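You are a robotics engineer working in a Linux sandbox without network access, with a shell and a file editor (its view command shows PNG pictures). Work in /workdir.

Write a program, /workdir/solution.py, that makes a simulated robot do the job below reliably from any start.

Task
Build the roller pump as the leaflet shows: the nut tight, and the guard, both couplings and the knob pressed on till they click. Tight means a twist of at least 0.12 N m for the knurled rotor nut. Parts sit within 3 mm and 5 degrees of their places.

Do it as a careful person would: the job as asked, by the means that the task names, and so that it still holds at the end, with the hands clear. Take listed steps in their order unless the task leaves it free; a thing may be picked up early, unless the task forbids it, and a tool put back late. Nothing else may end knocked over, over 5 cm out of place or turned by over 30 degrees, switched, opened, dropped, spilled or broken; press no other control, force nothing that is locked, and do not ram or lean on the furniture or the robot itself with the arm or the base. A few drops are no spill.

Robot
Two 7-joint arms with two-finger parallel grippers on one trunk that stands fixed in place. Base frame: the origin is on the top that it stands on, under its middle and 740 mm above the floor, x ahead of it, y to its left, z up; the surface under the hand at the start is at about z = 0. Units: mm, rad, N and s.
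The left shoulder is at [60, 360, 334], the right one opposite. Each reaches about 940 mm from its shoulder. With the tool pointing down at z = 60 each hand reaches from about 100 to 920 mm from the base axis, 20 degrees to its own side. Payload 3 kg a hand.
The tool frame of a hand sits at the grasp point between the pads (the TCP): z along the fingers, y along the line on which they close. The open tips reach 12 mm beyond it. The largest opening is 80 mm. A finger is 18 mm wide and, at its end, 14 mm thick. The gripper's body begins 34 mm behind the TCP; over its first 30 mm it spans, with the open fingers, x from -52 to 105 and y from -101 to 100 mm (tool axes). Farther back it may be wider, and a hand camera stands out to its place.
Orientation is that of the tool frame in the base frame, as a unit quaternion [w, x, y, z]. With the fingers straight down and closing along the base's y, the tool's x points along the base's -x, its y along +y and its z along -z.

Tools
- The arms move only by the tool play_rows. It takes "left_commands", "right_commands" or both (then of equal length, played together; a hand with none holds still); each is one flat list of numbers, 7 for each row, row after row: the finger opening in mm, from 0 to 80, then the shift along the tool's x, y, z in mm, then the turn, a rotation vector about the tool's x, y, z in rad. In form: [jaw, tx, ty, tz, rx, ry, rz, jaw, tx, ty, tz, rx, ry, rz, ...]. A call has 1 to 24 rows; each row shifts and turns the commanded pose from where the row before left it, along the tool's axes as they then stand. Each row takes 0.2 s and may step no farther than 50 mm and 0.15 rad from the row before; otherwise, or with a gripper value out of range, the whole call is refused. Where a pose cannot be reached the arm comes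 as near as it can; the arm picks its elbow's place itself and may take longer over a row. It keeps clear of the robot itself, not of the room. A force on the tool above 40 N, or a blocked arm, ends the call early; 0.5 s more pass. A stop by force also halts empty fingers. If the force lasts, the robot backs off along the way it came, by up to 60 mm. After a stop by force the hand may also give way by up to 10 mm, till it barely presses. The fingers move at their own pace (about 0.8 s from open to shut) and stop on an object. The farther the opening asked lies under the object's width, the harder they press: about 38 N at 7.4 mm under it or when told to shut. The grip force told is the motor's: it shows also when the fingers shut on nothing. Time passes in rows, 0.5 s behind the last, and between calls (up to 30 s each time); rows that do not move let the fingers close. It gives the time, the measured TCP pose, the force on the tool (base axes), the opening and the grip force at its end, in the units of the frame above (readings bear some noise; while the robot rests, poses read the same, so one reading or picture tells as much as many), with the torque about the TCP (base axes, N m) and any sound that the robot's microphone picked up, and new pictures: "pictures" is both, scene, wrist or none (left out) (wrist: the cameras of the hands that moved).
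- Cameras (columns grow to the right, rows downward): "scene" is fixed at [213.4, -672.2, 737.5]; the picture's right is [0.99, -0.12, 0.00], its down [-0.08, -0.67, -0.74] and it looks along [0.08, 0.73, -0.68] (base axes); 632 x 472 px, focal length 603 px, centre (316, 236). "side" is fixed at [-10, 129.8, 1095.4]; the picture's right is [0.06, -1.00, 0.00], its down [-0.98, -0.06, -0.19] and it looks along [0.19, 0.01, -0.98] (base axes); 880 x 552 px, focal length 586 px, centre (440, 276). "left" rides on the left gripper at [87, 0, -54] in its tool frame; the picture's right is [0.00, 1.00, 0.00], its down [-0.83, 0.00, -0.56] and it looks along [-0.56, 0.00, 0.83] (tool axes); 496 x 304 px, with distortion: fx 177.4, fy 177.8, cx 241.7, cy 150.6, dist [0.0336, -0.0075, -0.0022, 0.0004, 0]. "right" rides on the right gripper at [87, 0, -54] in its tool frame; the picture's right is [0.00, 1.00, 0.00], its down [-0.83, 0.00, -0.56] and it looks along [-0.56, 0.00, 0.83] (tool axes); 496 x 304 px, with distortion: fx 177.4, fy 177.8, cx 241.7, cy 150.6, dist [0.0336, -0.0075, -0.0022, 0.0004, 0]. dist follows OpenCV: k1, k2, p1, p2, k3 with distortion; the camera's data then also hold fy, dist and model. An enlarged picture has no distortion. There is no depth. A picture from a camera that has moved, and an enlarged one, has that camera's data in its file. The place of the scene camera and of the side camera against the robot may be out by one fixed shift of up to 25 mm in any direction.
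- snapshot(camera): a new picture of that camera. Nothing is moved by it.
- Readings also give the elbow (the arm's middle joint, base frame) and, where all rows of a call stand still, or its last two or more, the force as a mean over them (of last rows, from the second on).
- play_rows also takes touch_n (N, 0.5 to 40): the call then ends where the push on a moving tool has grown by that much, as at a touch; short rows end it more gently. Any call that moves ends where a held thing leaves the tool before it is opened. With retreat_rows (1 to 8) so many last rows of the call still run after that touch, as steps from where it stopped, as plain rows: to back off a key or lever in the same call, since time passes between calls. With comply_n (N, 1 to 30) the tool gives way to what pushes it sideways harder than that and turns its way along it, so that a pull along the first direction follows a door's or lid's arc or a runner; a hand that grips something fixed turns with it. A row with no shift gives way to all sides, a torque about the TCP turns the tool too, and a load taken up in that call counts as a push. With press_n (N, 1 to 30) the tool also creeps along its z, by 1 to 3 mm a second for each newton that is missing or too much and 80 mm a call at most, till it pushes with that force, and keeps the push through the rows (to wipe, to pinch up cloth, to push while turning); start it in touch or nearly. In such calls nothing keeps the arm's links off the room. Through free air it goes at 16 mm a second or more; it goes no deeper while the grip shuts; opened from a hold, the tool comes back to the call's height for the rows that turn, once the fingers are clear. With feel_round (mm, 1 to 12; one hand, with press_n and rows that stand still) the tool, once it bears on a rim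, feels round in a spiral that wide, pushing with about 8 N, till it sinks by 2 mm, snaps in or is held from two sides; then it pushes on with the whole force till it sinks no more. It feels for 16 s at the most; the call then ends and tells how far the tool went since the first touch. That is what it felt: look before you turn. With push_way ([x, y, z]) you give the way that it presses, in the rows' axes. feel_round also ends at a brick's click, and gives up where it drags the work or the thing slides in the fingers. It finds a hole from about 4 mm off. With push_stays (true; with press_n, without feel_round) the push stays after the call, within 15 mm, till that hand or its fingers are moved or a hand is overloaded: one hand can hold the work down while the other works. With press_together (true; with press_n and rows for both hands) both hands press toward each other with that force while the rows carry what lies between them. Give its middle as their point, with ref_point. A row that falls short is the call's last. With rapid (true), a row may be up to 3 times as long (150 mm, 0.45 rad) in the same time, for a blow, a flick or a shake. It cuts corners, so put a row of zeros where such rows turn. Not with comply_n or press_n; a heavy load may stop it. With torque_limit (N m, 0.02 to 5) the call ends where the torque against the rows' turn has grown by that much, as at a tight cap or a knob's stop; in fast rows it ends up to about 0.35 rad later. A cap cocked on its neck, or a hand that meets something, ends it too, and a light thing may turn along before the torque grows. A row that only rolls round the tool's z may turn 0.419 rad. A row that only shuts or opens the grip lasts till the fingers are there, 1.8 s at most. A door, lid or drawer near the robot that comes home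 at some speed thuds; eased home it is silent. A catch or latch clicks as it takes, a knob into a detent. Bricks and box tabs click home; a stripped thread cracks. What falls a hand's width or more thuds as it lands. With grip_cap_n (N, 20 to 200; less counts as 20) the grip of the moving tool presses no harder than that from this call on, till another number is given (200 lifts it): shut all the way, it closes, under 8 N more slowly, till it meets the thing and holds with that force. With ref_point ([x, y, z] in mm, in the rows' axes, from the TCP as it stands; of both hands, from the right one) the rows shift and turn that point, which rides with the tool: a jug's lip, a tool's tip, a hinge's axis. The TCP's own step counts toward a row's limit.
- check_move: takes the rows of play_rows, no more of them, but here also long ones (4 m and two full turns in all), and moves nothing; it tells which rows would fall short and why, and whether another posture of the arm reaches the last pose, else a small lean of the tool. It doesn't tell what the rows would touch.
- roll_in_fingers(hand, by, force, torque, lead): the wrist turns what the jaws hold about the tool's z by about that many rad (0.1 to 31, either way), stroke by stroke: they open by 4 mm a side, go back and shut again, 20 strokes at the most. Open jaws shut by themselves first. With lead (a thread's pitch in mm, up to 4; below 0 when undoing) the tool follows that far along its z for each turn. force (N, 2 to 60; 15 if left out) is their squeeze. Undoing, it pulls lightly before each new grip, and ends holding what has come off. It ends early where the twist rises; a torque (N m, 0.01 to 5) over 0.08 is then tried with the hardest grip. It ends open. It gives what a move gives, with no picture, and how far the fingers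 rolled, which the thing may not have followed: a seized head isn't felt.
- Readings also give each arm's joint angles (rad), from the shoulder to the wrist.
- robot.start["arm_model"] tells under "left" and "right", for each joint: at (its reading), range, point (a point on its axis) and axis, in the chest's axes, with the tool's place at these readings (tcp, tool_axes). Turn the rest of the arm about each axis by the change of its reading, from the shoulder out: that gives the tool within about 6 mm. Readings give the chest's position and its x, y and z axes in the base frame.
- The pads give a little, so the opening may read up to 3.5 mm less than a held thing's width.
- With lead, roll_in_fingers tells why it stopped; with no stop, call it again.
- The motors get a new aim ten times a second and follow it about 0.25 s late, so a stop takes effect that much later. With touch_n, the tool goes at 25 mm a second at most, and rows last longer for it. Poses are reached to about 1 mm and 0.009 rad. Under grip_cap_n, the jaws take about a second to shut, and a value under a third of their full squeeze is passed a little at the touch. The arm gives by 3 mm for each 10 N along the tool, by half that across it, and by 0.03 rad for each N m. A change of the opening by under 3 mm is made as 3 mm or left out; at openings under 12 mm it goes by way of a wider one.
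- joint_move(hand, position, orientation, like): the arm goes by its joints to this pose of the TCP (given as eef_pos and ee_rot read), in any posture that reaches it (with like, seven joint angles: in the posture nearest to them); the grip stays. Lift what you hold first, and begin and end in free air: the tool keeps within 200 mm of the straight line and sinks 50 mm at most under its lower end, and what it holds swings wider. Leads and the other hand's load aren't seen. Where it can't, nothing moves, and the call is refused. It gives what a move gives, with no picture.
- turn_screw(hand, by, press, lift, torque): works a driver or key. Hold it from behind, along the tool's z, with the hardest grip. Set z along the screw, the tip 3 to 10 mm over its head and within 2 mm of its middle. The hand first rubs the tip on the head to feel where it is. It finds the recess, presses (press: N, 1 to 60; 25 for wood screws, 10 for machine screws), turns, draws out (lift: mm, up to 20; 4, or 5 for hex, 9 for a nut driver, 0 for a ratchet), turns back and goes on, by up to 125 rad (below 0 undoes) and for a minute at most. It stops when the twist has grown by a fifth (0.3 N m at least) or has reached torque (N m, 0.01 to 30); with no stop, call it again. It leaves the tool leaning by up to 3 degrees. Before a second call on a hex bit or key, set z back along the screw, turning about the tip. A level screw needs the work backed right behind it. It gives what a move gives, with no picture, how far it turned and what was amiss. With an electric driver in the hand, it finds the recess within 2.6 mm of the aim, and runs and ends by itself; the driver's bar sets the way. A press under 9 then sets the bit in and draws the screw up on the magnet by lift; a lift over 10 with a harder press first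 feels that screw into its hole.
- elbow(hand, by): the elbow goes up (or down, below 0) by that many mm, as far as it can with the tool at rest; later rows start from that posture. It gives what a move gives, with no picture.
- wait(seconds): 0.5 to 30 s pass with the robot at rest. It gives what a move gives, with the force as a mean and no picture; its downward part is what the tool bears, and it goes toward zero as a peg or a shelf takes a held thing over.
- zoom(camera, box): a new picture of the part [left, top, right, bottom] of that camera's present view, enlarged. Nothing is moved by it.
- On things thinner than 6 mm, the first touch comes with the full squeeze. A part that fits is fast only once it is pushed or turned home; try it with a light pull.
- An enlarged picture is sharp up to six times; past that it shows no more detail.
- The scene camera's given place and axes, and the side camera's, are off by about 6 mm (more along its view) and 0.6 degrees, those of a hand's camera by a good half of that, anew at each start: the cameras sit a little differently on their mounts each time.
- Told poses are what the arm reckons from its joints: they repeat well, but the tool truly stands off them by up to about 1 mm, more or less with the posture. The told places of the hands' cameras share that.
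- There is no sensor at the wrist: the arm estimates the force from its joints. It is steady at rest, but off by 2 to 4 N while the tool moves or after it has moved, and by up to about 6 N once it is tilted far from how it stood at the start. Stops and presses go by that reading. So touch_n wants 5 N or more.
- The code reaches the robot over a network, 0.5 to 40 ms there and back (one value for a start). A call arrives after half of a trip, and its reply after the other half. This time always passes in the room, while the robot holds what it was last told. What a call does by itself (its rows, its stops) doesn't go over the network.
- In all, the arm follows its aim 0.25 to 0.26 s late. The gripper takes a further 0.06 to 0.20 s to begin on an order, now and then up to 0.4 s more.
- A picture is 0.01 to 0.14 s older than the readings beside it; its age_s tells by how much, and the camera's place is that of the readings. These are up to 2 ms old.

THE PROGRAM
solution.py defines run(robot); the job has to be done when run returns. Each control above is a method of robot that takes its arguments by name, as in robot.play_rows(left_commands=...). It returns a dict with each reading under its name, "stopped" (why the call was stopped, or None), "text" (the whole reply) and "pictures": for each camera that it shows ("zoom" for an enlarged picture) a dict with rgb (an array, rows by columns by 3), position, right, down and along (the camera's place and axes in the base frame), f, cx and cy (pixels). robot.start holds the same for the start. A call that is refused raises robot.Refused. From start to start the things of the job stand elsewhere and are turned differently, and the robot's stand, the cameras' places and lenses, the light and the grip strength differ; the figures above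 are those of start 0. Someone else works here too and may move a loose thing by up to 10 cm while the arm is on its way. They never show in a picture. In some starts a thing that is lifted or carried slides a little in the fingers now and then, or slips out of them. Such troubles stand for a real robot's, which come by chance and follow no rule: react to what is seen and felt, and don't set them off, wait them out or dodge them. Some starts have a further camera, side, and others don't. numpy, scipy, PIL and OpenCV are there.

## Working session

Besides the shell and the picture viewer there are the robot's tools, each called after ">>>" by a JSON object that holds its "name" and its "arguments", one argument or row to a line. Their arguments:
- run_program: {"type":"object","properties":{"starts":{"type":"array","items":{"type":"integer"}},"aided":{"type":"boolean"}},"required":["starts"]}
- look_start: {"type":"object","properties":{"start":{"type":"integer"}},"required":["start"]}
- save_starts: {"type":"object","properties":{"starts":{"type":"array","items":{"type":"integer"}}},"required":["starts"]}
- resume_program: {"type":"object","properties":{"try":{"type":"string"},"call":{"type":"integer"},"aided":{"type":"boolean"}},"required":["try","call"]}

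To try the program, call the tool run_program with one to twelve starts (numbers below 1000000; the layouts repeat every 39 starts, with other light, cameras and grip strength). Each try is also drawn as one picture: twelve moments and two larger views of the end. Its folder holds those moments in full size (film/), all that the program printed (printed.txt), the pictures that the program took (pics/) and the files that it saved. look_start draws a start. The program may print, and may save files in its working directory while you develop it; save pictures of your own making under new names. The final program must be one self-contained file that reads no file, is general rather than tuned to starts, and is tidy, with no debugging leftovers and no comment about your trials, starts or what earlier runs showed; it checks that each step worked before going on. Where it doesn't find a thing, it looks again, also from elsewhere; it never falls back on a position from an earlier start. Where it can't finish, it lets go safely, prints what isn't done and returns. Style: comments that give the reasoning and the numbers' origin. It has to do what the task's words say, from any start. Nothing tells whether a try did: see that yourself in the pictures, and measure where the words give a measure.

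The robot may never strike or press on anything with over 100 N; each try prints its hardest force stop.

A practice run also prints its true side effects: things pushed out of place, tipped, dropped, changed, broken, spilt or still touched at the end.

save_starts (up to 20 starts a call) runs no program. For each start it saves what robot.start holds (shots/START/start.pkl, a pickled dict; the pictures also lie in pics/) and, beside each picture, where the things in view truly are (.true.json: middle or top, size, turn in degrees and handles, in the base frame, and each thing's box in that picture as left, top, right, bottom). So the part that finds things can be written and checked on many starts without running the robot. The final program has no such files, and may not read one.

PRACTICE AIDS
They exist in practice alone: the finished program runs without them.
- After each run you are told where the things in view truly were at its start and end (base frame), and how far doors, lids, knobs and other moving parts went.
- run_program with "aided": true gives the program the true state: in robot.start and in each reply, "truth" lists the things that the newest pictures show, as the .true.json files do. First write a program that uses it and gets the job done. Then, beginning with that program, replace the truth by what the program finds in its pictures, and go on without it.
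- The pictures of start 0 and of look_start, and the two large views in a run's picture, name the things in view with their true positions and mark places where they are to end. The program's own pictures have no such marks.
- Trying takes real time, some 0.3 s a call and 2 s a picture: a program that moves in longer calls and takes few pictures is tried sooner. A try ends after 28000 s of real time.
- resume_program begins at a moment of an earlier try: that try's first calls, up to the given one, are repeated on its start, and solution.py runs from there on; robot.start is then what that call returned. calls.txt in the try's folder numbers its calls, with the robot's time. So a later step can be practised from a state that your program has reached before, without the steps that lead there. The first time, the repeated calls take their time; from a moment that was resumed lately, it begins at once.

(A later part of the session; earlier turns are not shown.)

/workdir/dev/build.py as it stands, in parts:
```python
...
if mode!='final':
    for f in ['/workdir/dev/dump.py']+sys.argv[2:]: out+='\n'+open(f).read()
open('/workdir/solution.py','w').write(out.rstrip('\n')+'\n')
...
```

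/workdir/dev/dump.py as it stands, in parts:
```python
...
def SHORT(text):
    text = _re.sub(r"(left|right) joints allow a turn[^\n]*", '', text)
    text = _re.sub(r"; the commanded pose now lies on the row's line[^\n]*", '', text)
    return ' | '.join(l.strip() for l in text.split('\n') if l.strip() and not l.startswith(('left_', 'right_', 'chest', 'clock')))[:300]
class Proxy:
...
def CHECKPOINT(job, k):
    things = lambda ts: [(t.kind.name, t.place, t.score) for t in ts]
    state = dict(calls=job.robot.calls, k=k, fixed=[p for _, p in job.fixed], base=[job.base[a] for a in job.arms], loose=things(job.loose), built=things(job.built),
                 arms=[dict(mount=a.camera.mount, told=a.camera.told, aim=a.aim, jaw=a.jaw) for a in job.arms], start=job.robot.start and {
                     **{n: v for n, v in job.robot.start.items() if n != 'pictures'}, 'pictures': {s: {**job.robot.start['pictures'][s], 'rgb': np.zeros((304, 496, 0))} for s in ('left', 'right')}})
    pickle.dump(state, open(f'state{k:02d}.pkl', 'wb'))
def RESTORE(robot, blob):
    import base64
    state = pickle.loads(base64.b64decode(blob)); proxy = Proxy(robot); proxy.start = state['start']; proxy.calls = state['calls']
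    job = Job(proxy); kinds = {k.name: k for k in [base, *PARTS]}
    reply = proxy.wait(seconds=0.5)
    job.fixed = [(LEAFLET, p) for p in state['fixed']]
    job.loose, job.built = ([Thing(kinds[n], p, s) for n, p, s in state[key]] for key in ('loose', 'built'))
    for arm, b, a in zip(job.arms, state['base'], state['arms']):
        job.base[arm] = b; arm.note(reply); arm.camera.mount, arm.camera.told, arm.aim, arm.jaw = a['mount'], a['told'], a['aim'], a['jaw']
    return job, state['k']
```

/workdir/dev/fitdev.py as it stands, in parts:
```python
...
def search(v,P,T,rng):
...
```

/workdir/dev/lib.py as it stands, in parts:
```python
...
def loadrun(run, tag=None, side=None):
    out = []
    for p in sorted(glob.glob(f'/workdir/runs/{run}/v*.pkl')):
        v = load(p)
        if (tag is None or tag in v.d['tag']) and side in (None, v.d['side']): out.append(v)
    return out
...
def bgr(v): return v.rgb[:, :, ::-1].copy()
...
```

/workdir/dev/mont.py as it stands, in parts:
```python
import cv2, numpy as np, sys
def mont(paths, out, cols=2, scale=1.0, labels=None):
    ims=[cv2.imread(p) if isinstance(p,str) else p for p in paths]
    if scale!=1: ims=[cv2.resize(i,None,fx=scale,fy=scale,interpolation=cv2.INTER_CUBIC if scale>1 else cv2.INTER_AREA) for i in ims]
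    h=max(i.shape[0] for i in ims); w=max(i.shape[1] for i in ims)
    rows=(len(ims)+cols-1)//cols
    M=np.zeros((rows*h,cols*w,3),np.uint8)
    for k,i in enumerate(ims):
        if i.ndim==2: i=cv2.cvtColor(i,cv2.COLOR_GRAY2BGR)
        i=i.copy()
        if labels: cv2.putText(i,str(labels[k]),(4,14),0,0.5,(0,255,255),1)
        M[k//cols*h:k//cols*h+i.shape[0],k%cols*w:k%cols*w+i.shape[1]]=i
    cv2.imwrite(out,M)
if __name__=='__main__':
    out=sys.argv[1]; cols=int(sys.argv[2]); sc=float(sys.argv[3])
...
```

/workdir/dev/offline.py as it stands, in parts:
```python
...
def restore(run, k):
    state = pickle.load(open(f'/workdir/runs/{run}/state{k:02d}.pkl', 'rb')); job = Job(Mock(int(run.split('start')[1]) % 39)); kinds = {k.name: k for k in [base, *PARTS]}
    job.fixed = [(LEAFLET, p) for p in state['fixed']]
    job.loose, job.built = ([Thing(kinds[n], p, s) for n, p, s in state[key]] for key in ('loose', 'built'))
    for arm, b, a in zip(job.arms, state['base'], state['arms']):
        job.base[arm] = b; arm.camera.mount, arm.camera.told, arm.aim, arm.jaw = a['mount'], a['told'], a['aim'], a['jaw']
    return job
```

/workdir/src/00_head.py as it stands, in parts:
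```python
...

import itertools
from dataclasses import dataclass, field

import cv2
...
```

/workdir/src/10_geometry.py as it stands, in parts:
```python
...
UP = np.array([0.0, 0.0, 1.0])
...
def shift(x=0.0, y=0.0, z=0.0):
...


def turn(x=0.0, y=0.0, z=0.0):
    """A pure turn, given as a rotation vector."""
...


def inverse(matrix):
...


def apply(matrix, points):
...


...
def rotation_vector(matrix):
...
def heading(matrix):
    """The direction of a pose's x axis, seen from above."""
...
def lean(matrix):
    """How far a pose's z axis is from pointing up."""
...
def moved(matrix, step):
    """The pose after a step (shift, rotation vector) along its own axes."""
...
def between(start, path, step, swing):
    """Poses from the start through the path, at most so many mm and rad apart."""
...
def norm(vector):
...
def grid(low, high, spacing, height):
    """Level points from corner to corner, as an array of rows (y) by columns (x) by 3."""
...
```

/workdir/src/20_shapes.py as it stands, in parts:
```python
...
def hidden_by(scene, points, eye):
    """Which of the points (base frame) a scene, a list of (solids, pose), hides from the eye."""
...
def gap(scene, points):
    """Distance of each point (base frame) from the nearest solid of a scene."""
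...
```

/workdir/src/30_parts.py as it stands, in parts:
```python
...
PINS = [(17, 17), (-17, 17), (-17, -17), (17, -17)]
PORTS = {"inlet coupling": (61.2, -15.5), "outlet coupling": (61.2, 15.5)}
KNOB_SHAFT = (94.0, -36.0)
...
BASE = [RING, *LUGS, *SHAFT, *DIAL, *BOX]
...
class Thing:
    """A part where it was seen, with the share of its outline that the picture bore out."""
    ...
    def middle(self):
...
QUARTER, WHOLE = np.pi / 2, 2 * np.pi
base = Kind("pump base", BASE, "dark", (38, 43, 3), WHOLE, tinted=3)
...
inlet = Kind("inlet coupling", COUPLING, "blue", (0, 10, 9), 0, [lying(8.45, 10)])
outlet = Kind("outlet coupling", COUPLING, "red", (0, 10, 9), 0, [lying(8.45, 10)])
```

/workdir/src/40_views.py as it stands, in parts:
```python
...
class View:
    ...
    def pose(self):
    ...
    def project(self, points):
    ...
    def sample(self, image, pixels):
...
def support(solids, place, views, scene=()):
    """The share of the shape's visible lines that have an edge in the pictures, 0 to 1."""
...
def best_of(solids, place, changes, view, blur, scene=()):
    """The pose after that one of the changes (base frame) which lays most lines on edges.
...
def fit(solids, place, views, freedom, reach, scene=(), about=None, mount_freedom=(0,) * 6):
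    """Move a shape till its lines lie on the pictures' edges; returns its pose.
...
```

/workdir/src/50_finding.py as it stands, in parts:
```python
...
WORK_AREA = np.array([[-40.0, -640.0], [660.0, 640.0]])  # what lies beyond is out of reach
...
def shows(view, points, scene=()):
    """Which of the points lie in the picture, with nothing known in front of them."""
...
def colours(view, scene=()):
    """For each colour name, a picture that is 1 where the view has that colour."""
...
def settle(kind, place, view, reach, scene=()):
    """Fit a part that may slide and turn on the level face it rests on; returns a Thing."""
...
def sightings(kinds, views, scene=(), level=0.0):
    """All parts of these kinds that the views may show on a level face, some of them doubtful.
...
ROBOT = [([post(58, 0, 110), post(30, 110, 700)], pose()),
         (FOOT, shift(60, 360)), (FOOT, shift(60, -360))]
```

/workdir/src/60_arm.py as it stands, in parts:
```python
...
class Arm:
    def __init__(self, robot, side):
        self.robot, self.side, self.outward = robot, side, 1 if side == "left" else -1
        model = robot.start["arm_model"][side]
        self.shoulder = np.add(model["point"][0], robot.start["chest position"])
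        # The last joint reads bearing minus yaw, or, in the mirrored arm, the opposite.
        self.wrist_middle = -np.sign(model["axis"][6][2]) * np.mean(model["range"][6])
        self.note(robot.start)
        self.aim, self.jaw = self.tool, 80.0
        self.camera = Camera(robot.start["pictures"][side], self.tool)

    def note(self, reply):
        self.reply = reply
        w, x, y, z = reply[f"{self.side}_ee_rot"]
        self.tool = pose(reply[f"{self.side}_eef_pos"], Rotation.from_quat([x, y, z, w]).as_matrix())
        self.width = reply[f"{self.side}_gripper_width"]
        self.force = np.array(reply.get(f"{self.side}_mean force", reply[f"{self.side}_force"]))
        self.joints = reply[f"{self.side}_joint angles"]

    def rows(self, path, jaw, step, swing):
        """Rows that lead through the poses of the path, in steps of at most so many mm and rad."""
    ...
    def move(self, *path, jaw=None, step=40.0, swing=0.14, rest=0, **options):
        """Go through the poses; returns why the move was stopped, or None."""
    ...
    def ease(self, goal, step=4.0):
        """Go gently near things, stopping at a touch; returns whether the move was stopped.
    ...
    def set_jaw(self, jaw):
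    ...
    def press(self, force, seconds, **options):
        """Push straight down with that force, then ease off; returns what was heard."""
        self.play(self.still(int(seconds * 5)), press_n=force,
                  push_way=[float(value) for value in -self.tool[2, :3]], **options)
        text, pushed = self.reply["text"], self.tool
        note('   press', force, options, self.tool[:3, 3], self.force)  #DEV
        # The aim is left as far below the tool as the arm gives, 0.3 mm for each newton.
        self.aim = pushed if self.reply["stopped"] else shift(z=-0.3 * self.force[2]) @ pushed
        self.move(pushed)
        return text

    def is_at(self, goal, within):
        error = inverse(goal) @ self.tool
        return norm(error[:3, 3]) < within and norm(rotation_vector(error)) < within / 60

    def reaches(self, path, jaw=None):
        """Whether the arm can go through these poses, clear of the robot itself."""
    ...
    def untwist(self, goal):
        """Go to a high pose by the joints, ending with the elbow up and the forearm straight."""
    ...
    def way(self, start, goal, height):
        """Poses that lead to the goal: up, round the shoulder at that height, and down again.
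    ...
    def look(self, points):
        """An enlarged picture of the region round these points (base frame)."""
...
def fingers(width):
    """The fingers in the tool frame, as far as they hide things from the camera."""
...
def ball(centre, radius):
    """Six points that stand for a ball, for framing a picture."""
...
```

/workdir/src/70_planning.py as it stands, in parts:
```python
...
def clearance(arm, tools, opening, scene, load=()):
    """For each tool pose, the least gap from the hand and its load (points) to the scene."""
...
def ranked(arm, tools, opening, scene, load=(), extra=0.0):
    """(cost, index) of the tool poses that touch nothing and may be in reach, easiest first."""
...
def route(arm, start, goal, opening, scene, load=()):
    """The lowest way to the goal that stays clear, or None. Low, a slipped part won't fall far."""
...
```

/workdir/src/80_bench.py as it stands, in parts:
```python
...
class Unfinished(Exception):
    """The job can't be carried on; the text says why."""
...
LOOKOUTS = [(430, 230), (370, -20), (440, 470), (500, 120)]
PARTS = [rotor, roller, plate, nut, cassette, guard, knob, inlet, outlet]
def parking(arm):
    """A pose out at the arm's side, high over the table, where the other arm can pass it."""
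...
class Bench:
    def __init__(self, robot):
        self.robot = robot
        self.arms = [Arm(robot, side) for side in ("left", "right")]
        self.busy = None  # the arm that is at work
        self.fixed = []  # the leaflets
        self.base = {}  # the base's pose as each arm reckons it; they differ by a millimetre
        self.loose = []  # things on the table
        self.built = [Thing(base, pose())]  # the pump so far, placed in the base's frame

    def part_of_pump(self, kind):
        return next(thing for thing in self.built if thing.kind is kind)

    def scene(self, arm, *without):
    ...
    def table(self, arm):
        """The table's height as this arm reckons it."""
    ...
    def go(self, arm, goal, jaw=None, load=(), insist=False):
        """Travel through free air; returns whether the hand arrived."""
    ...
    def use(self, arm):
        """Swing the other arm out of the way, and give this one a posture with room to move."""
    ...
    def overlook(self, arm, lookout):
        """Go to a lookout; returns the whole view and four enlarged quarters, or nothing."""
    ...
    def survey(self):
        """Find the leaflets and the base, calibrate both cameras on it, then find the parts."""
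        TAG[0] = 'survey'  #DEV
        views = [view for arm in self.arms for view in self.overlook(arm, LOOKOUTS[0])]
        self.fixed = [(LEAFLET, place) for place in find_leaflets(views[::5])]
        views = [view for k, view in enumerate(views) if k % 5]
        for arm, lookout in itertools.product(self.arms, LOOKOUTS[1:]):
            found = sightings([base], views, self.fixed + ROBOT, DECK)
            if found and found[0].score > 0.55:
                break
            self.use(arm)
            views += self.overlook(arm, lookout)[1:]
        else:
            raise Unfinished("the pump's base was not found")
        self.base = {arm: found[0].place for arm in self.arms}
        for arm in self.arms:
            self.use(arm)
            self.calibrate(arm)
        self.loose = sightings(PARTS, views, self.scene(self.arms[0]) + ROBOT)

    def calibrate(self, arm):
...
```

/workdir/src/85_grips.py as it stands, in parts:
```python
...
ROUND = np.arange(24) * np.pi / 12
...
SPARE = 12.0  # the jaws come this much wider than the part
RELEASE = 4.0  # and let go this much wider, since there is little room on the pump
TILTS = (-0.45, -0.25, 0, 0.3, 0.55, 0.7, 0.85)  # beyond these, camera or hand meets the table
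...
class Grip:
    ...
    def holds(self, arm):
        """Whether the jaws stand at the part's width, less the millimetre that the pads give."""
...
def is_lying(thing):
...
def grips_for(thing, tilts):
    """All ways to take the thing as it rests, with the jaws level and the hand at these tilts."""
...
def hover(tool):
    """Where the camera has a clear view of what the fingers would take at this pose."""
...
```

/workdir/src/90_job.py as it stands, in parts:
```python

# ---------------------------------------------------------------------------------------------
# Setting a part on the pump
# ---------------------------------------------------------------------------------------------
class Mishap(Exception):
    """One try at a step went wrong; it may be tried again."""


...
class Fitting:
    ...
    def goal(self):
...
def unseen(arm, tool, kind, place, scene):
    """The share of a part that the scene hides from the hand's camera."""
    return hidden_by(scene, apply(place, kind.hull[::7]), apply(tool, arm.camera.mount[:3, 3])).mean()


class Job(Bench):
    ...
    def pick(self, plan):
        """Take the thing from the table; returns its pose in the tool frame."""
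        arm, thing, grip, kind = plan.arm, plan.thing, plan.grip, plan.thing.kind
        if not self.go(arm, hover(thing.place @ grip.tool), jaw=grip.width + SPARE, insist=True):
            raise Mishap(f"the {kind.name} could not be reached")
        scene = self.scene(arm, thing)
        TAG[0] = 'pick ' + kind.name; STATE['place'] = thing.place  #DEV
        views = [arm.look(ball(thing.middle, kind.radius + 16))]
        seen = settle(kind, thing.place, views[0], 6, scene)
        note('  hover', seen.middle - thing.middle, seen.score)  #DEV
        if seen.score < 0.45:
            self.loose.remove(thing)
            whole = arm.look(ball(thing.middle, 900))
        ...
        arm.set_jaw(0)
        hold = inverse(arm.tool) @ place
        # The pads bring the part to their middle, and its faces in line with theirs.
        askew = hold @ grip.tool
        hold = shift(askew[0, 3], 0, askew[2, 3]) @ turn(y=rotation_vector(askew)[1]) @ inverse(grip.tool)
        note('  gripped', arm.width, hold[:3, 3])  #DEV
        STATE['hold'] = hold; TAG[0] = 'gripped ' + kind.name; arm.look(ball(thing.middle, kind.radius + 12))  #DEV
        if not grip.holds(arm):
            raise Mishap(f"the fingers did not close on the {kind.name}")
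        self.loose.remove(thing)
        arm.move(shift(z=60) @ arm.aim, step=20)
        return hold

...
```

>>> {"name": "resume_program", "arguments": {
  "try": "024_start18",
  "call": 251
}}

```text
start 18: the program ran to its end; ended at 697 s after 173 calls; force stops 0; side effects: none; picture: runs/025_start18/film.png
truly, at the start (base frame, mm): pump rotor middle [339.0, 247.0, 16.0], turned 129.0 degrees; nylon roller middle [330.0, 126.0, 9.0], turned 169.0 degrees; nylon roller middle [141.0, -31.0, 9.0], turned -136.0 degrees; nylon roller middle [439.0, 300.0, 9.0], turned -150.0 degrees; nylon roller middle [180.0, -91.0, 9.0], turned -159.0 degrees; rotor plate middle [399.0, 137.0, 4.0], turned -29.0 degrees; hose cassette middle [404.0, -25.0, 25.0], turned 98.0 degrees; knurled rotor nut middle [258.0, 129.0, 7.0], turned 86.0 degrees; rotor guard middle [405.0, -203.0, 12.0], turned -116.0 degrees; inlet coupling middle [469.0, -307.0, 9.0], turned -7.0 degrees; outlet coupling middle [512.0, -369.0, 9.0], turned 110.0 degrees; speed knob middle [354.0, -378.0, 9.0], turned -11.0 degrees; pump leaflet middle [615.0, -46.0, 133.0], turned -89.0 degrees; thumb nut middle [360.0, 455.0, 9.0], turned 90.0 degrees; thumb nut middle [360.0, 520.0, 9.0], turned 90.0 degrees; reading knob middle [435.0, 540.0, 9.0], turned 90.0 degrees
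truly, at the end (base frame, mm): pump rotor middle [275.0, -28.0, 64.0], turned -2.0 degrees; nylon roller middle [258.0, -44.0, 65.0], turned 135.0 degrees; nylon roller middle [259.0, -10.0, 65.0], turned -167.0 degrees; nylon roller middle [291.0, -46.0, 65.0], turned -11.0 degrees; rotor plate middle [275.0, -27.0, 78.0], turned -92.0 degrees; hose cassette middle [275.0, -41.0, 71.0], turned -90.0 degrees; knurled rotor nut middle [275.0, -28.0, 90.0], turned 59.0 degrees; rotor guard middle [275.0, -28.0, 93.0], turned -131.0 degrees; inlet coupling middle [260.0, -89.0, 102.0], turned 179.0 degrees; outlet coupling middle [291.0, -89.0, 102.0], turned -31.0 degrees; speed knob middle [239.0, -122.0, 57.0], turned 9.0 degrees; pond sample flask middle [190.0, -805.0, 9.0], turned -86.0 degrees; meter chassis middle [275.0, 750.0, 32.0], turned -90.0 degrees; filtered sample flask middle [290.0, -805.0, 9.0], turned -95.0 degrees; meter cover middle [405.0, 750.0, 23.0], turned -90.0 degrees
```

```bash
cd /workdir && cat runs/025_start18/log.txt | sed 's/stopped in row/stop/; s/the force on the tool changed by as much as was asked/touch/' | cut -c1-260
```

```text
[362s v0] cassette
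[367s v0]   plan left 0 6 5.94 [404.83 -39.1   24.4 ] 32 1 0.00
[373s v1]   hover [0.59 0.79 0.  ] 0.83
[376s v2]   down [-0.22 -0.14 -0.3 ] [0.85, 0.74] [-0.23  0.43 -0.2 ]
[378s v2]   gripped 31.90 [-0.01 58.   41.5 ]
[387s v4]   measure 67.90 held [-0.33 -0.07  0.18] [ 0.12 -0.21  0.07] 0.77 host [0.12 0.26 0.01] 0.00 0.87
[390s v5]   measure 55.70 held [-0.03 -0.01  0.03] [ 0.07 -0.02 -0.  ] 0.77 host [0.05 0.05 0.  ] -0.01 0.88
[393s v5]   passed 50 [ 0.3   0.16 44.61] [ 0.5  1.6 -1.1]
[396s v6]   measure 12.10 held [ 0.05 -0.01  0.03] [0.04 0.08 0.01] 0.75 host [-0.25 -0.05 -0.03] -0.00 0.79
[400s v6]   passed 6 [-0.6   0.16  0.82] [ 1.6 -1.5 -0.5]
[401s v6]   in [0.41 0.14 0.53] [ 2.7 -0.4  0.2]
[405s v6]    press 8 {} [274.5 -87.3  87.3] [2.26 2.87 6.25]
[406s v6]   pressed 8 [ 0.71 -0.02 -0.67] [0.6 1.2 1.1]
[410s v7]   check [ 0.15  0.01 -0.87] 0.89
[410s v7] guard
[411s v7]   plan left 0 64 3.69 [ 404.19 -204.     11.7 ] 36 0.00 0.00
[413s v8]   hover [ 0.09 -0.06  0.  ] 0.91
[417s v9]   down [ 0.03 -0.26 -0.51] [0.92, 0.97] [ 0.76  0.42 -0.4 ]
[419s v9]   gripped 35.00 [-0.76  0.   23.22]
[425s v11]   measure 22.60 held [1.03 0.11 0.01] [-0.02  0.22 -0.  ] 0.90 host [-0.35 -0.91 -0.07] 0.01 0.60
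[428s v12]   measure 11.80 held [ 0.2   0.04 -0.13] [-0.    0.15  0.  ] 0.91 host [-0.11 -0.2  -0.15] 0.01 0.58
[431s v12]   passed 5.70 [ 0.54 -0.01  2.13] [-0.8  0.7  2. ]
[433s v12]     #306 play_rows [274.5, -30.3, 105.2] stop 2 (left hand): touch
[433s v12]   in [ 0.57 -0.24  2.03] [-0.5  0.   0.1]
[438s v12]    press 8 {} [274.7 -30.5 105. ] [-1.84  2.5   7.59]
[439s v12]   pressed 8 [ 0.87 -0.19  1.93] [-0.1  0.1  1.4]
[443s v12]    press 15 {} [274.9 -30.5 104.9] [-2.45  4.06 13.98]
[444s v12]   pressed 15 [ 1.42 -0.32  2.03] [ 1.6 -0.3  1.2]
[449s v12]     #311 play_rows [275.0, -30.2, 104.0] heard: snap
[449s v12]    press 22 {} [275.  -30.2 104. ] [-3.32  6.46 20.8 ]
[450s v12]   pressed 22 [1.22 0.17 0.73] [-0.3  0.7  3.3]
[455s v12]    press 30 {} [275.2 -30.2 103.6] [-5.13  9.4  28.37]
[456s v12]   pressed 30 [ 1.18 -0.11  0.33] [-0.9  2.1  7.3]
[460s v13]   check [0.73 0.02 0.32] 0.93
[460s v13] knob
[461s v13]   plan left 0 64 5.98 [ 353.14 -379.13    8.75] 26 0.00 0.00
[464s v14]   hover [-0.26  1.17  0.  ] 0.80
[467s v15]   down [-0.1  -0.74 -1.13] [0.77, 0.71] [ 0.46 -0.1   0.1 ]
[468s v15]   gripped 25.10 [-1.29  0.   15.83]
[474s v17]   measure 29.40 held [0.02 0.05 0.07] [ 0.02  0.07 -0.  ] 0.79 host [-0.19  0.26 -0.04] -0.01 0.63
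[476s v18]   measure 17.40 held [-0.    0.02  0.02] [ 0.02  0.05 -0.  ] 0.79 host [ 0.03  0.72 -0.14] -0.01 0.75
[479s v18]   passed 11.30 [ 0.62 -0.15  6.14] [ 1.3  0.6 -0.6]
[482s v18]   in [ 0.17 -0.62  0.14] [ 1.   0.5 -2.3]
[486s v18]    press 8 {} [ 238.9 -121.7   64.4] [-0.31  1.75  7.8 ]
[486s v18]   pressed 8 [ 0.2  -0.59 -0.15] [0.4 0.  4.2]
[490s v18]     #340 play_rows [238.6, -121.4, 63.3] heard: snap
[490s v18]    press 15 {} [ 238.6 -121.4   63.3] [-1.67  2.88 14.32]
[491s v18]   pressed 15 [-0.17 -0.89 -1.26] [-0.3 -1.4  3.3]
[494s v18]    press 22 {} [ 238.5 -121.5   63.1] [-2.74  5.92 21.29]
[495s v18]   pressed 22 [-0.19 -1.05 -1.35] [-0.5  0.4  6.1]
[499s v18]    press 30 {} [ 238.4 -122.1   61.3] [-2.15  6.39 28.24]
[500s v18]   pressed 30 [-0.57 -1.64 -3.25] [ 0.4 -2.6  6.9]
[505s v19]   check [ 0.04 -0.08 -0.27] 0.78
[505s v19] outlet coupling
[510s v19]   plan right 2 18 7.26 [ 511.5  -370.3     8.45] 17 0.45 1.12
[516s v20]   hover [0.24 0.42 0.  ] 0.79
[519s v21]   down [ 0.01 -0.06 -0.07] [0.79, 0.75] [-0.22  0.45  0.3 ]
[520s v21]   gripped 15.80 [-8.93 -0.   12.71]
[527s v23]   measure 27.30 held [-0.06 -0.28 -0.16] [-0.    0.01 -0.06] 0.77 host [ 0.29 -1.16 -0.01] -0.01 0.79
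[530s v24]   measure 14.20 held [ 0.02 -0.01 -0.05] [-0.01 -0.04 -0.02] 0.79 host [-0.12 -0.46  0.02] -0.04 0.79
[534s v24]     #372 play_rows [296.5, -94.4, 106.8] stop 5 (right hand): touch
[534s v24]   passed 8.40 [0.41 0.07 6.44] [-3.8 -0.7  2.4]
[536s v24]     #373 play_rows [296.5, -94.4, 106.6] stop 3 (right hand): touch
[536s v24]   in [0.41 0.07 6.24] [-2.4 -0.2  3.9]
[542s v24]    press 8 {} [296.8 -94.4 105.8] [-1.73 -1.33  7.61]
[543s v24]   pressed 8 [0.32 0.02 6.44] [ 0.  -1.   1.6]
[548s v24]    press 15 {} [296.7 -94.5 103.5] [-2.06 -1.97 13.04]
[549s v24]   pressed 15 [0.39 0.01 4.37] [-0.3 -1.   0.7]
[554s v24]     #378 play_rows [297.0, -94.4, 100.0] heard: snap
[554s v24]    press 22 {} [297.  -94.4 100. ] [-4.16 -3.73 19.24]
[555s v24]   pressed 22 [ 0.02 -0.4  -0.15] [-1.1 -0.8  0.4]
[561s v24]    press 30 {} [297.3 -94.4  99.9] [-2.53 -3.93 28.2 ]
[562s v24]   pressed 30 [ 0.35  0.03 -0.15] [-1.1 -2.8  0. ]
[565s v25]   check [ 0.1  -0.15  1.18] 0.76
[565s v25] inlet coupling
[565s v25]    untwist right [-1.911, -0.393, 2.285, 2.402, 0.969, 1.635, 0.22]
[574s v25]   plan right 3 7 13.50 [ 469.32 -308.49    8.45] 17 0.25 1.32
[578s v26]   hover [-0.45  1.35  0.  ] 0.71
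[582s v27]   down [ 0.21 -0.09  0.25] [0.72, 0.75] [-0.04 -0.75  0.74]
[583s v27]   gripped 16.10 [-10.89   0.     9.09]
[593s v29]   measure 26.00 held [ 0.05 -0.22 -0.01] [ 0.   -0.08 -0.03] 0.67 host [-0.04 -0.21  0.01] -0.01 0.76
[596s v30]   measure 14.40 held [ 0.03 -0.06 -0.04] [ 0.   -0.05 -0.01] 0.75 host [-0.01 -0.14  0.02] -0.00 0.80
[600s v30]     #409 play_rows [253.4, -90.2, 106.6] stop 5 (right hand): touch
[600s v30]   passed 8.40 [ 0.33 -0.22  7.02] [-0.5  4.1  3.7]
[602s v30]     #410 play_rows [253.3, -90.5, 105.3] stop 3 (right hand): touch
[602s v30]   in [ 0.21 -0.52  5.71] [-0.1  3.9  0.1]
[608s v30]    press 8 {} [253.5 -90.4 105.4] [-0.81  3.21  7.82]
[609s v30]   pressed 8 [ 0.43 -0.24  7.72] [-0.3  5.1  4.6]
[615s v30]    press 15 {} [253.5 -90.3 101.7] [-0.91  4.06 11.45]
[616s v30]   pressed 15 [0.39 0.08 3.7 ] [-0.9  6.4 -2.2]
[622s v30]     #415 play_rows [253.6, -90.2, 99.7] heard: snap
[622s v30]    press 22 {} [253.6 -90.2  99.7] [-2.02  2.89 20.56]
[624s v30]   pressed 22 [ 0.71 -0.28  1.11] [-1.6  5.9  0.4]
[630s v30]    press 30 {} [253.8 -90.3  99.5] [-0.96  1.64 28.59]
[632s v30]   pressed 30 [ 0.13 -0.41  0.52] [0.6 3.9 0.7]
[635s v31]   check [0.05 0.67 1.34] 0.62
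[635s v31]    untwist right [0.895, 0.115, 0.716, 2.883, -1.501, 1.408, -0.168]
```

```bash
cd /workdir && ls runs/025_start18/film | head -20; python3 - <<'E'
exec(open('/workdir/dev/lib.py').read())
vs=loadrun('025_start18')
ims=[]
for i in (4,5,11,17,23,24,29,30):
    v=vs[i]; ims.append(bgr(v))
mont(ims,'/tmp/a.png',4,0.7,labels=[vs[i].d['tag'] for i in (4,5,11,17,23,24,29,30)])
E
```

```text
00_0s.png
01_24s.png
02_55s.png
03_81s.png
04_106s.png
05_137s.png
06_180s.png
07_226s.png
08_281s.png
09_474s.png
10_583s.png
11_697s.png
```

View /tmp/a.png

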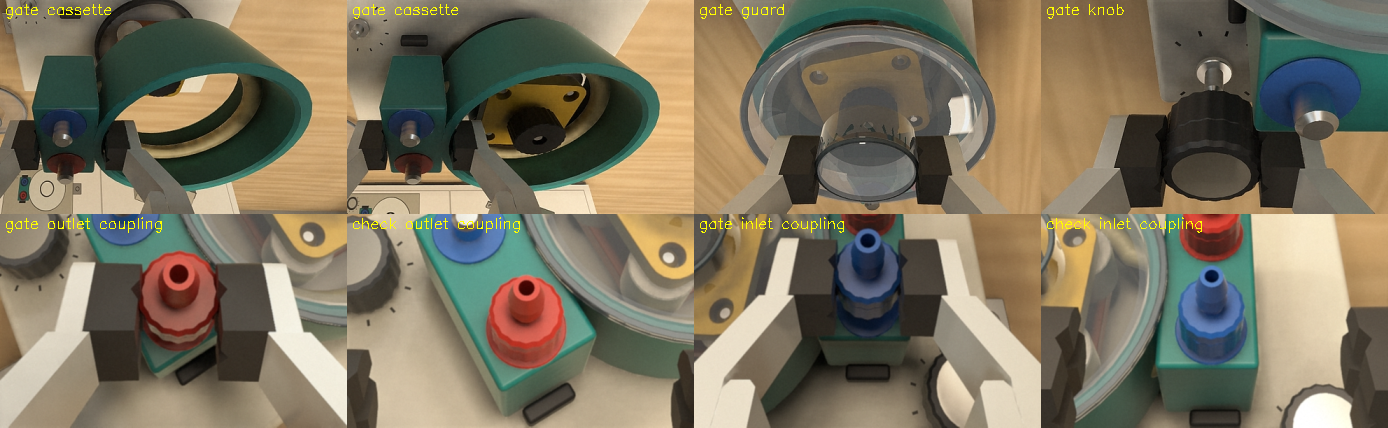

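```bash
cd /workdir && python3 - <<'E'
s=open('src/90_job.py').read()
a=s.index('# ---------------------------------------------------------------------------------------------\n# The job')
fitting=s[:a]
open('src/90_fitting.py','w').write(fitting.rstrip('\n')+'\n')
import os; os.remove('src/90_job.py')
E
cat > src/87_handling.py <<'E'


# ---------------------------------------------------------------------------------------------
# Taking things up and putting them down
# ---------------------------------------------------------------------------------------------

class Mishap(Exception):
    """One try at a step went wrong; it may be tried again."""


LIFT = 60.0  # a carried part's foot passes over the tallest loose part, the 49 mm cassette
TIP_OVER = 1.28  # from one end of TILTS to the other; let go there, a part falls the last 17 degrees


@dataclass
class Plan:
    cost: float
    arm: Arm
    thing: Thing
    grip: Grip
    goal: np.ndarray  # the part's pose where it is let go


def unseen(arm, tool, kind, place, scene):
    """The share of a part that the scene hides from the hand's camera."""
    eye = apply(tool, arm.camera.mount[:3, 3])
    return hidden_by(scene, apply(place, kind.hull[::7]), eye).mean()


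class Handling(Bench):
    def options(self, arm, thing, grips, goals_for):
        """Plans for bringing the thing to a goal that touch nothing, easiest first.

        `goals_for(arm, grip)` gives the poses in which the thing may end, and a cost for each.
        """
        plans, scene, kind = [], self.scene(arm, thing), thing.kind
        for width in {grip.width for grip in grips}:
            alike = [grip for grip in grips if grip.width == width]
            picks = ranked(arm, [thing.place @ grip.tool for grip in alike], width + SPARE,
                           self.scene(arm), extra=[grip.cost for grip in alike])
            for cost, i in picks[:20]:
                grip = alike[i]
                goals, costs = goals_for(arm, grip)
                cost += 5 * unseen(arm, thing.place @ grip.tool, kind, thing.place, scene)
                cost += arm is not self.busy
                for more, j in ranked(arm, goals @ grip.tool, width + RELEASE, scene, extra=costs)[:3]:
                    more += 3 * unseen(arm, goals[j] @ grip.tool, kind, goals[j], scene)
                    plans.append(Plan(cost + more, arm, thing, grip, goals[j]))
        return sorted(plans, key=lambda plan: plan.cost)

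    def approach(self, plan):
        """Poses that lead to the plan's grip without touching anything, or None."""
        arm, opening = plan.arm, plan.grip.width + SPARE
        take = plan.thing.place @ plan.grip.tool
        down = [hover(take), shift(z=35) @ take, take]
        there = route(arm, arm.aim, down[0], opening, self.scene(arm))
        room = clearance(arm, between(down[0], down[1:], 12, 1), opening, self.scene(arm)).min()
        return [*there, *down[1:]] if there and room > 1 else None

    def first_feasible(self, plans, height):
        """The first plan that the arm can carry out, coming down on the goal from that height."""
        hopeless = []
        for plan in plans:
            arm, grip, opening = plan.arm, plan.grip, plan.grip.width + SPARE
            if grip in hopeless:
                continue
            there = self.approach(plan)
            if not (there and arm.reaches(there, opening)):
                hopeless.append(grip)
                continue
            lifted, put = shift(z=LIFT) @ there[-1], plan.goal @ grip.tool
            over = route(arm, lifted, shift(z=height) @ put, opening, self.scene(arm, plan.thing),
                         apply(inverse(grip.tool), plan.thing.kind.hull))
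            if over and arm.reaches([*there, lifted, *over, put], opening):
                note('  plan', arm.side, [p is plan for p in plans].index(True), len(plans), plan.cost, plan.thing.middle, plan.goal[:3, 3], grip.width, grip.cost, np.pi - lean(put))  #DEV
                return plan
        return None

    def choose(self, thing, grips, goals_for, height):
        """A plan for either arm, or None. What is in reach depends on the posture it starts in."""
        options = [self.options(arm, thing, grips, goals_for) for arm in self.arms]
        for plans in sorted(filter(None, options), key=lambda plans: plans[0].cost):
            arm = plans[0].arm
            self.use(arm)
            plan = self.first_feasible(plans[:12], height)
            if not plan:
                arm.untwist(parking(arm))
                plan = self.first_feasible(plans[:60], height)
            if plan:
                return plan
        note('  no plan', [[round(float(p.cost), 1) for p in plans[:3]] for plans in options])  #DEV
        return None

    def pick(self, plan):
        """Take the thing up; its pose in the tool frame is left in the arm's `hold`."""
        arm, thing, grip, kind = plan.arm, plan.thing, plan.grip, plan.thing.kind
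        if not self.go(arm, hover(thing.place @ grip.tool), jaw=grip.width + SPARE, insist=True):
            raise Mishap(f"the {kind.name} could not be reached")
        scene = self.scene(arm, thing)
        TAG[0] = 'pick ' + kind.name; STATE['place'] = thing.place  #DEV
        views = [arm.look(ball(thing.middle, kind.radius + 16))]
        seen = settle(kind, thing.place, views[0], 6, scene)
        note('  hover', seen.middle - thing.middle, seen.score)  #DEV
        if seen.score < 0.45:
            self.doubted.append(thing)
            raise Mishap(f"the {kind.name} is not where it was seen")
        thing.place = seen.place
        take = thing.place @ grip.tool
        arm.move(shift(z=35) @ take)
        if arm.ease(shift(z=12) @ take) or arm.ease(take) and not arm.is_at(take, 2):
            raise Mishap(f"the hand met something on its way to the {kind.name}")
        STATE['place'] = thing.place  #DEV
        views.append(arm.look(ball(thing.middle, kind.radius + 12)))
        turns = 0.03 if kind.period or is_lying(thing) else 0
        place = fit(kind.solids, thing.place, views, (1, 1, 1, 0, 0, turns), 1.5, scene,
                    about=shift(*thing.middle))
        note('  down', place[:3, 3] - thing.place[:3, 3], [round(support(kind.solids, place, [v], scene), 2) for v in views], (inverse(take) @ arm.tool)[:3, 3])  #DEV
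        arm.set_jaw(0)
        note('  gripped', arm.width)  #DEV
        if not grip.holds(arm):
            arm.set_jaw(grip.width + SPARE)
            raise Mishap(f"the fingers did not close on the {kind.name}")
        # The pads bring the part to their middle, and its faces in line with theirs.
        askew = inverse(arm.tool) @ place @ grip.tool
        arm.hold = (shift(askew[0, 3], 0, askew[2, 3]) @ turn(y=rotation_vector(askew)[1])
                    @ inverse(grip.tool))
        self.loose.remove(thing)
        self.carried = plan
        arm.move(shift(z=LIFT) @ arm.aim, step=20)
        self.feel()

    def feel(self):
        """Make sure that the carried part is still between the fingers."""
        plan = self.carried
        if not plan.grip.holds(plan.arm) or "left the tool" in (plan.arm.reply["stopped"] or ""):
            self.carried = None
            raise Mishap(f"the {plan.thing.kind.name} slipped out of the fingers")

    def carry(self, place):
        """Bring the carried part to that pose, through free air."""
        arm, kind = self.carried.arm, self.carried.thing.kind
        arrived = self.go(arm, place @ inverse(arm.hold), load=apply(arm.hold, kind.hull), insist=True)
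        self.feel()
        if not arrived:
            raise Mishap(f"the {kind.name} could not be carried to its place")

    def lower(self, place, step):
        """Ease the carried part to that pose; returns whether it got there without a touch."""
        arm = self.carried.arm
        stopped = arm.ease(place @ inverse(arm.hold), step)
        self.feel()
        return not stopped

    def let_go(self):
        """Open the fingers a little and draw back till the camera sees the whole part."""
        arm, width = self.carried.arm, self.carried.grip.width
        self.carried = None
        arm.set_jaw(width + RELEASE)
        arm.move(shift(z=35) @ arm.aim, step=15)
        arm.move(arm.aim @ shift(z=-30), jaw=min(width + 30, 80), rest=3)

    def spots(self, arm, thing, tipped):
        """Poses for a part, turned as `tipped` is, on bare table in easy reach; and their costs."""
        kind = thing.kind
        points = self.floor.reshape(-1, 3)
        room = np.minimum(self.bare.ravel(), gap(self.scene(arm, thing), points + 4 * UP))
        room -= kind.radius
        # The hand is 200 mm wide and, at a low grip, lower than the pump.
        from_pump = gap([(BASE, self.base[arm])], points + 4 * UP)
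        reach = norm(points[:, :2] - arm.shoulder[:2])
        costs = (np.maximum(60 - room, 0) / 10 + np.maximum(130 - from_pump, 0) / 40
                 + np.maximum(np.abs(reach - 450) - 100, 0) / 30 + norm(points - thing.middle) / 300)
        costs[(room < 15) | (norm(points - thing.middle) < 40)] = np.inf
        best = np.argsort(costs)[:12:3]
        hull = apply(pose(axes=tipped[:3, :3]), kind.hull)
        rest = pose((0, 0, 0.7 - hull[:, 2].min() + self.table(arm)), tipped[:3, :3])
        return (np.array([shift(*points[i]) @ turn(z=yaw) @ rest for i in best for yaw in ROUND[::2]]),
                np.repeat(costs[best], 12))

    def put_down(self, goal):
        """Set the carried part on the table at that pose."""
        kind = self.carried.thing.kind
        self.carry(shift(z=LIFT) @ goal)
        if self.lower(shift(z=12) @ goal, 4):
            self.lower(shift(z=-1) @ goal, 1.5)
        self.let_go()
        self.loose.append(Thing(kind, goal))

    def fetch(self, thing):
        """Move a part to where it can be taken properly; one that has fallen over is tipped up."""
        def tipped(grip):
            tool = thing.place @ grip.tool
            tilt = np.arcsin(tool[2, 0])
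            return tool @ turn(y=-np.copysign(TIP_OVER, tilt)) @ inverse(grip.tool)

        grips = [grip for grip in grips_for(thing, (TILTS[0], TILTS[-1]))
                 if lean(tipped(grip)) < lean(thing.place) - 1]
        plan = self.choose(thing, grips, lambda arm, grip: self.spots(arm, thing, tipped(grip)), LIFT)
        spots = {arm: self.spots(arm, thing, thing.place) for arm in self.arms}
        moved_only = not plan
        plan = plan or self.choose(thing, grips_for(thing, TILTS), lambda arm, _: spots[arm], LIFT)
        if not plan:
            self.doubted.append(thing)
            raise Mishap(f"no hand can get at the {thing.kind.name}")
        self.pick(plan)
        self.put_down(plan.goal)
        if not moved_only:
            self.look_round()

    def free_hands(self):
        """After a mishap: rise clear, and put a part that is still held on the table."""
        arm = self.busy
        arm.move(shift(z=LIFT) @ arm.aim, step=10)
        if self.carried:
            self.feel()
            thing, grip = self.carried.thing, self.carried.grip
            goals, costs = self.spots(arm, thing, thing.place)
            for _, index in ranked(arm, goals @ grip.tool, grip.width + RELEASE, self.scene(arm), extra=costs)[:1]:
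                self.put_down(goals[index])
E
cat > src/90_fitting.py <<'E'


# ---------------------------------------------------------------------------------------------
# Setting a part on the pump
# ---------------------------------------------------------------------------------------------

@dataclass(eq=False)
class Step:
    kind: Kind
    host: Kind  # the part that it goes on
    seat: tuple  # where it ends, in the host's frame
    gates: tuple  # heights over the seat at which it has to be in line with a pin or a rim
    clicks: bool = False


STEPS = [Step(rotor, base, (0, 0, 1.5), (46.7, 23.5)),
         *(Step(roller, rotor, (*pin, 8), (24.7,)) for pin in PINS),
         Step(plate, rotor, (0, 0, 26.6), (20.1, 6.1)),
         Step(nut, plate, (0, 0, 7), (13.1,)),
         Step(cassette, base, (0, 0, 0), (50, 6)),
         Step(guard, cassette, (0, 0, 33.8), (5.7,), True),
         Step(knob, base, (*KNOB_SHAFT, 2), (11.5,), True),
         Step(outlet, cassette, (*PORTS[outlet.name], 40.4), (8.4,), True),
         Step(inlet, cassette, (*PORTS[inlet.name], 40.4), (8.4,), True)]
OVER_GATE = 18.0  # a carry ends this far up, in case the part has slid down in the fingers
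TWIST = 0.2  # N m for the nut: the 0.12 asked for, and a margin for the wrist's estimate


def refit(solids, place, view, freedom, jumps, scene, about=None):
    """Fit a shape that is most likely where it was, but may have made one of the jumps."""
    near = fit(solids, place, [view], freedom, 1.5, scene, about)
    far = best_of(solids, place, jumps, view, 0.5, scene)
    far = fit(solids, far, [view], freedom, 1.5, scene, about)
    scores = [support(solids, each, [view], scene) for each in (near, far)]
    return (far, scores[1]) if scores[1] > scores[0] + 0.1 else (near, scores[0])


class Fitting:
    """The carried part on its way from over the pump to its seat."""

    def __init__(self, job, step):
        self.job, self.arm, self.step, self.kind = job, job.carried.arm, step, step.kind
        self.host = job.part_of_pump(step.host)
        self.host_place = job.base[self.arm] @ self.host.place
        self.seat = inverse(self.host_place) @ job.carried.goal

    def over(self, height):
        return shift(z=height) @ self.host_place @ self.seat

    @property
    def height(self):
        """How far the part is over its seat, if it hasn't moved in the fingers."""
        return (inverse(self.over(0)) @ self.arm.tool @ self.arm.hold)[2, 3]

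    def measure(self):
        """See in one picture how the part sits in the fingers and how its host stands."""
        arm, kind, host = self.arm, self.kind, self.host.kind
        TAG[0] = 'gate ' + kind.name; STATE['place'] = self.host_place; STATE['hold'] = arm.hold  #DEV
        view = arm.look(np.vstack([apply(arm.tool @ arm.hold, 1.15 * kind.hull),
                                   ball(self.over(0)[:3, 3], 30)]))
        others = self.job.scene(arm, self.host)
        # One picture tells distance poorly, so the part is taken to slide only by its weight:
        # downwards, and round the line between the pads.
        pads = view.tool @ shift(z=3)
        jumps = [shift(z=-drop) @ pads @ turn(y=swing) @ inverse(pads)
                 for drop in np.arange(-2, 12, 0.5) for swing in np.arange(-0.3, 0.31, 0.02)]
        held, score = refit(kind.solids, view.tool @ arm.hold, view, (0.4, 0.3, 0.4, 0.005, 0.01, 0.005),
                            jumps, [*others, (host.solids, self.host_place)], pads)
        others.append((kind.solids, held))
        # The rotor has some play on its shaft, and the plate turns with it.
        play = 0.1 if host in (rotor, plate) else 0.005
        jumps = [self.host_place @ turn(z=yaw) @ inverse(self.host_place)
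                 for yaw in np.linspace(-2 * play, 2 * play, 21)]
        seen, host_score = refit(host.solids, self.host_place, view, (0.7, 0.7, 0.3, 0, 0, play / 2), jumps, others)
        note('  measure', round(self.height, 1), 'held', (inverse(view.tool) @ held)[:3, 3] - arm.hold[:3, 3], np.degrees(rotation_vector(inverse(view.tool) @ held @ inverse(arm.hold)))[1], score, 'host', seen[:3, 3] - self.host_place[:3, 3], np.degrees(heading(inverse(self.host_place) @ seen)), host_score)  #DEV
        arm.hold, self.host_place = inverse(view.tool) @ held, seen

    def pass_gate(self, gate):
        """Bring the part's hole over the pin, or its rim over the other, and a little way down."""
        for _ in range(3):
            self.job.lower(self.over(gate + 6), 4)
            self.measure()
            self.job.lower(self.over(gate + 2.5), 2)
            self.job.lower(self.over(max(gate - 5, 0)), 1.5)
            note('  passed', gate, (inverse(self.over(0)) @ self.arm.tool @ self.arm.hold)[:3, 3], self.arm.force)  #DEV
            if self.step.clicks or self.height < gate - 2:
                return
            self.arm.press(8, 1, feel_round=2)
            if self.height < gate - 2:
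                return
        raise Mishap(f"the {self.kind.name} did not go on")

    def press_home(self):
        """Push the part down on to its seat; a push fit as hard as it takes to click."""
        for force in (15, 23, 30) if self.step.clicks else (8,):
            self.arm.press(force, 3)
            note('  pressed', force, (inverse(self.over(0)) @ self.arm.tool @ self.arm.hold)[:3, 3], self.arm.force)  #DEV
            if self.arm.clicked:
                return
        if self.step.clicks:
            raise Mishap(f"the {self.kind.name} did not click")

    def tighten(self):
        """Run the nut down its 6 mm of thread, 1 mm a turn, till the wrist feels it tight."""
        arm = self.arm
        for _ in range(6):
            arm.roll(25, TWIST)
            note('  rolled', (inverse(self.over(0)) @ arm.tool @ arm.hold)[:3, 3], arm.width, arm.reply[arm.side + '_moment'])  #DEV
            if "torque asked" in (arm.reply["stopped"] or ""):
                return True
        return False

    def run(self):
        job, arm, step, kind = self.job, self.arm, self.step, self.kind
        job.carry(self.over(step.gates[0] + OVER_GATE))
        self.measure()
        arm.clicked = False
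        for gate in step.gates:
            self.pass_gate(gate)
        job.lower(self.over(0), 2)
        self.press_home()
        tight = kind is not nut or self.tighten()
        job.let_go()
        TAG[0] = 'check ' + kind.name; STATE['place'] = self.over(0)  #DEV
        view = arm.look(ball(self.over(kind.height / 2)[:3, 3], kind.radius + 20))
        place, score = refit(kind.solids, self.over(0), view, (0.3, 0.3, 2, 0, 0, 0.05 if kind.period else 0),
                             [shift(z=z) for z in np.arange(-3, step.gates[0], 0.5)], job.scene(arm))
        note('  check', (inverse(self.over(0)) @ place)[:3, 3], score, tight)  #DEV
        if self.host.kind is rotor:
            self.host.place = inverse(job.base[arm]) @ self.host_place
        job.built.append(Thing(kind, self.host.place @ self.seat))
E
cat > src/95_job.py <<'E'


# ---------------------------------------------------------------------------------------------
# The job
# ---------------------------------------------------------------------------------------------

class Job(Handling):
    def seats(self, arm, grip, step):
        """The poses in which the step's part may end, and a cost for a hand that leans there."""
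        seat = self.base[arm] @ self.part_of_pump(step.host).place @ shift(*step.seat)
        yaws = np.arange(0, WHOLE - 0.01, step.kind.period) if step.kind.period else ROUND
        return (np.array([seat @ turn(z=yaw) for yaw in yaws]),
                2 * (np.pi - lean(seat @ grip.tool)) ** 2)

    def direct_plan(self, thing, step):
        """A plan that brings the part straight to its seat, or None.

        The hand stays upright, but for a lying coupling: that it stands up on the way.
        """
        if is_lying(thing) and thing.kind in (inlet, outlet):
            grips = grips_for(thing, TILTS)
        elif lean(thing.place) < 0.2:
            grips = grips_for(thing, [0])
        else:
            return None
        return self.choose(thing, grips, lambda arm, grip: self.seats(arm, grip, step),
                           step.gates[0] + OVER_GATE)

    def carry_out(self, step):
        for _ in range(8):
            try:
                note(step.kind.name)  #DEV
                thing = self.seek(step.kind)
                plan = self.direct_plan(thing, step)
                if plan:
                    self.pick(plan)
                    return Fitting(self, step).run()
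                self.fetch(thing)
            except Mishap as mishap:
                print(f"Trying again: {mishap}.")
                note('  MISHAP', mishap)  #DEV
                self.recover()
        raise Unfinished(f"the {step.kind.name} could not be fitted")

    def recover(self):
        for _ in range(3):
            try:
                self.free_hands()
                break
            except Mishap as mishap:
                note('  MISHAP', mishap)  #DEV
        self.look_round()


def run(robot):
    robot = Proxy(robot)  #DEV
    job = Job(robot)
    try:
        job.survey()
        for step in STEPS:
            CHECKPOINT(job, STEPS.index(step))  #DEV
            job.carry_out(step)
    except Unfinished as reason:
        print(reason)
    job.use(None)
E
python3 - <<'E'
def sub(f,a,b,n=1):
    s=open(f).read(); assert s.count(a)>=1,(f,a); open(f,'w').write(s.replace(a,b,n))
f='src/60_arm.py'
sub(f,'''        self.note(robot.start)
''','''        self.hold = pose()  # the pose of a carried part in the tool frame
        self.clicked = False
        self.note(robot.start)
''')
sub(f,'''        self.joints = reply[f"{self.side}_joint angles"]
''','''        self.joints = reply[f"{self.side}_joint angles"]
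        self.clicked |= bool(re.search("heard:.*(snap|click)", reply.get("text", "")))
''')
sub(f,'''then ease off; returns what was heard."""''','''then ease off."""''')
sub(f,'''        text, pushed = self.reply["text"], self.tool
        note('   press', force, options, self.tool[:3, 3], self.force)  #DEV
''','''        pushed = self.tool
''')
sub(f,'''        self.move(pushed)
        return text
''','''        self.move(pushed)

    def roll(self, angle, torque):
        """Screw on what the fingers hold, by that angle or up to that twist; they end open."""
        self.note(self.robot.roll_in_fingers(hand=self.side, by=angle, torque=torque, lead=1))
        self.aim, self.jaw = self.tool, self.width
''')
sub('src/00_head.py','import itertools\n','import itertools\nimport re\n')
f='src/80_bench.py'
sub(f,'''        self.loose = []  # things on the table
''','''        self.loose = []  # things on the table
        self.doubted = []  # sightings that a closer look did not bear out
        self.carried = None  # the plan for the part that is in the fingers
        self.floor = grid(*WORK_AREA, 10, 0)
        self.bare = None  # for each point of that grid, how far round it the table is bare
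''')
sub(f,'''        self.loose = sightings(PARTS, views, self.scene(self.arms[0]) + ROBOT)
''','''        self.take_stock(views)

    def take_stock(self, views):
        """Find the parts that are still to be fitted, and the bare places, in these views."""
        arm, fitted = self.arms[0], [thing.kind for thing in self.built]
        self.views, self.loose = views, []
        scene = self.scene(arm) + ROBOT
        wanted = [kind for kind in PARTS if fitted.count(kind) < (len(PINS) if kind is roller else 1)]
        self.loose = sightings(wanted, views, scene)
        for thing in self.loose:
            thing.score *= 0.6 ** sum(other.kind is thing.kind and norm(other.middle - thing.middle) < 10
                                      for other in self.doubted)
        wood = np.zeros(self.floor.shape[:2], bool)
        for view in views:
            seen = shows(view, self.floor.reshape(-1, 3), scene).reshape(wood.shape)
            wood |= seen & (view.sample(colours(view, scene)["not wood"], view.project(self.floor)) == 0)
        self.bare = 10 * cv2.distanceTransform(np.pad(np.uint8(wood), 1), cv2.DIST_L2, 5)[1:-1, 1:-1]
        note('loose', *[f'{t.kind.name[:3]}{t.middle[0]:.0f},{t.middle[1]:.0f}' + ('L' if is_lying(t) else 'U' if lean(t.place) > 2 else '') + f':{t.score:.2f}' for t in self.loose])  #DEV

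    def look_round(self):
        """Look at the whole table anew, since something has moved."""
        TAG[0] = 'round'  #DEV
        views = []
        for arm in self.arms:
            self.use(arm)
            views += self.overlook(arm, LOOKOUTS[0])[1:]
        self.take_stock(views)

    def seek(self, kind):
        """The likeliest loose part of a kind. While there is only a doubtful one, look on."""
        def best():
            return max((thing for thing in self.loose if thing.kind is kind),
                       key=lambda thing: thing.score, default=None)

        for lookout, arm in itertools.product(LOOKOUTS[1:], self.arms):
            if best() and best().score > 0.5:
                break
            TAG[0] = 'seek'  #DEV
            self.use(arm)
            self.take_stock(self.views + self.overlook(arm, lookout)[1:])
        if not best():
            raise Unfinished(f"no {kind.name} was found")
        return best()
''')
sub(f,'''        self.doubted = []''','''        self.views = []  # the pictures in which they were found
        self.doubted = []''')
f='dev/dump.py'
sub(f,"built=things(job.built),","built=things(job.built), bare=job.bare, busy=job.busy and job.busy.side,")
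sub(f,"    return job, state['k']","    job.bare = state.get('bare'); job.busy = next((a for a in job.arms if a.side == state.get('busy')), None)\n    return job, state['k']")
sub(f,"    text = _re.sub(r\"; the commanded pose now lies on the row's line[^\\n]*\", '', text)","    text = _re.sub(r\"; the commanded pose [^\\n]*\", '', text).replace('the force on the tool changed by as much as was asked', 'touch').replace('stopped in row', 'stop')")
sub('dev/offline.py',"    return job\n","    job.bare = state.get('bare')\n    return job\n")
E
python3 dev/build.py dev
```

```text
(no output)
```

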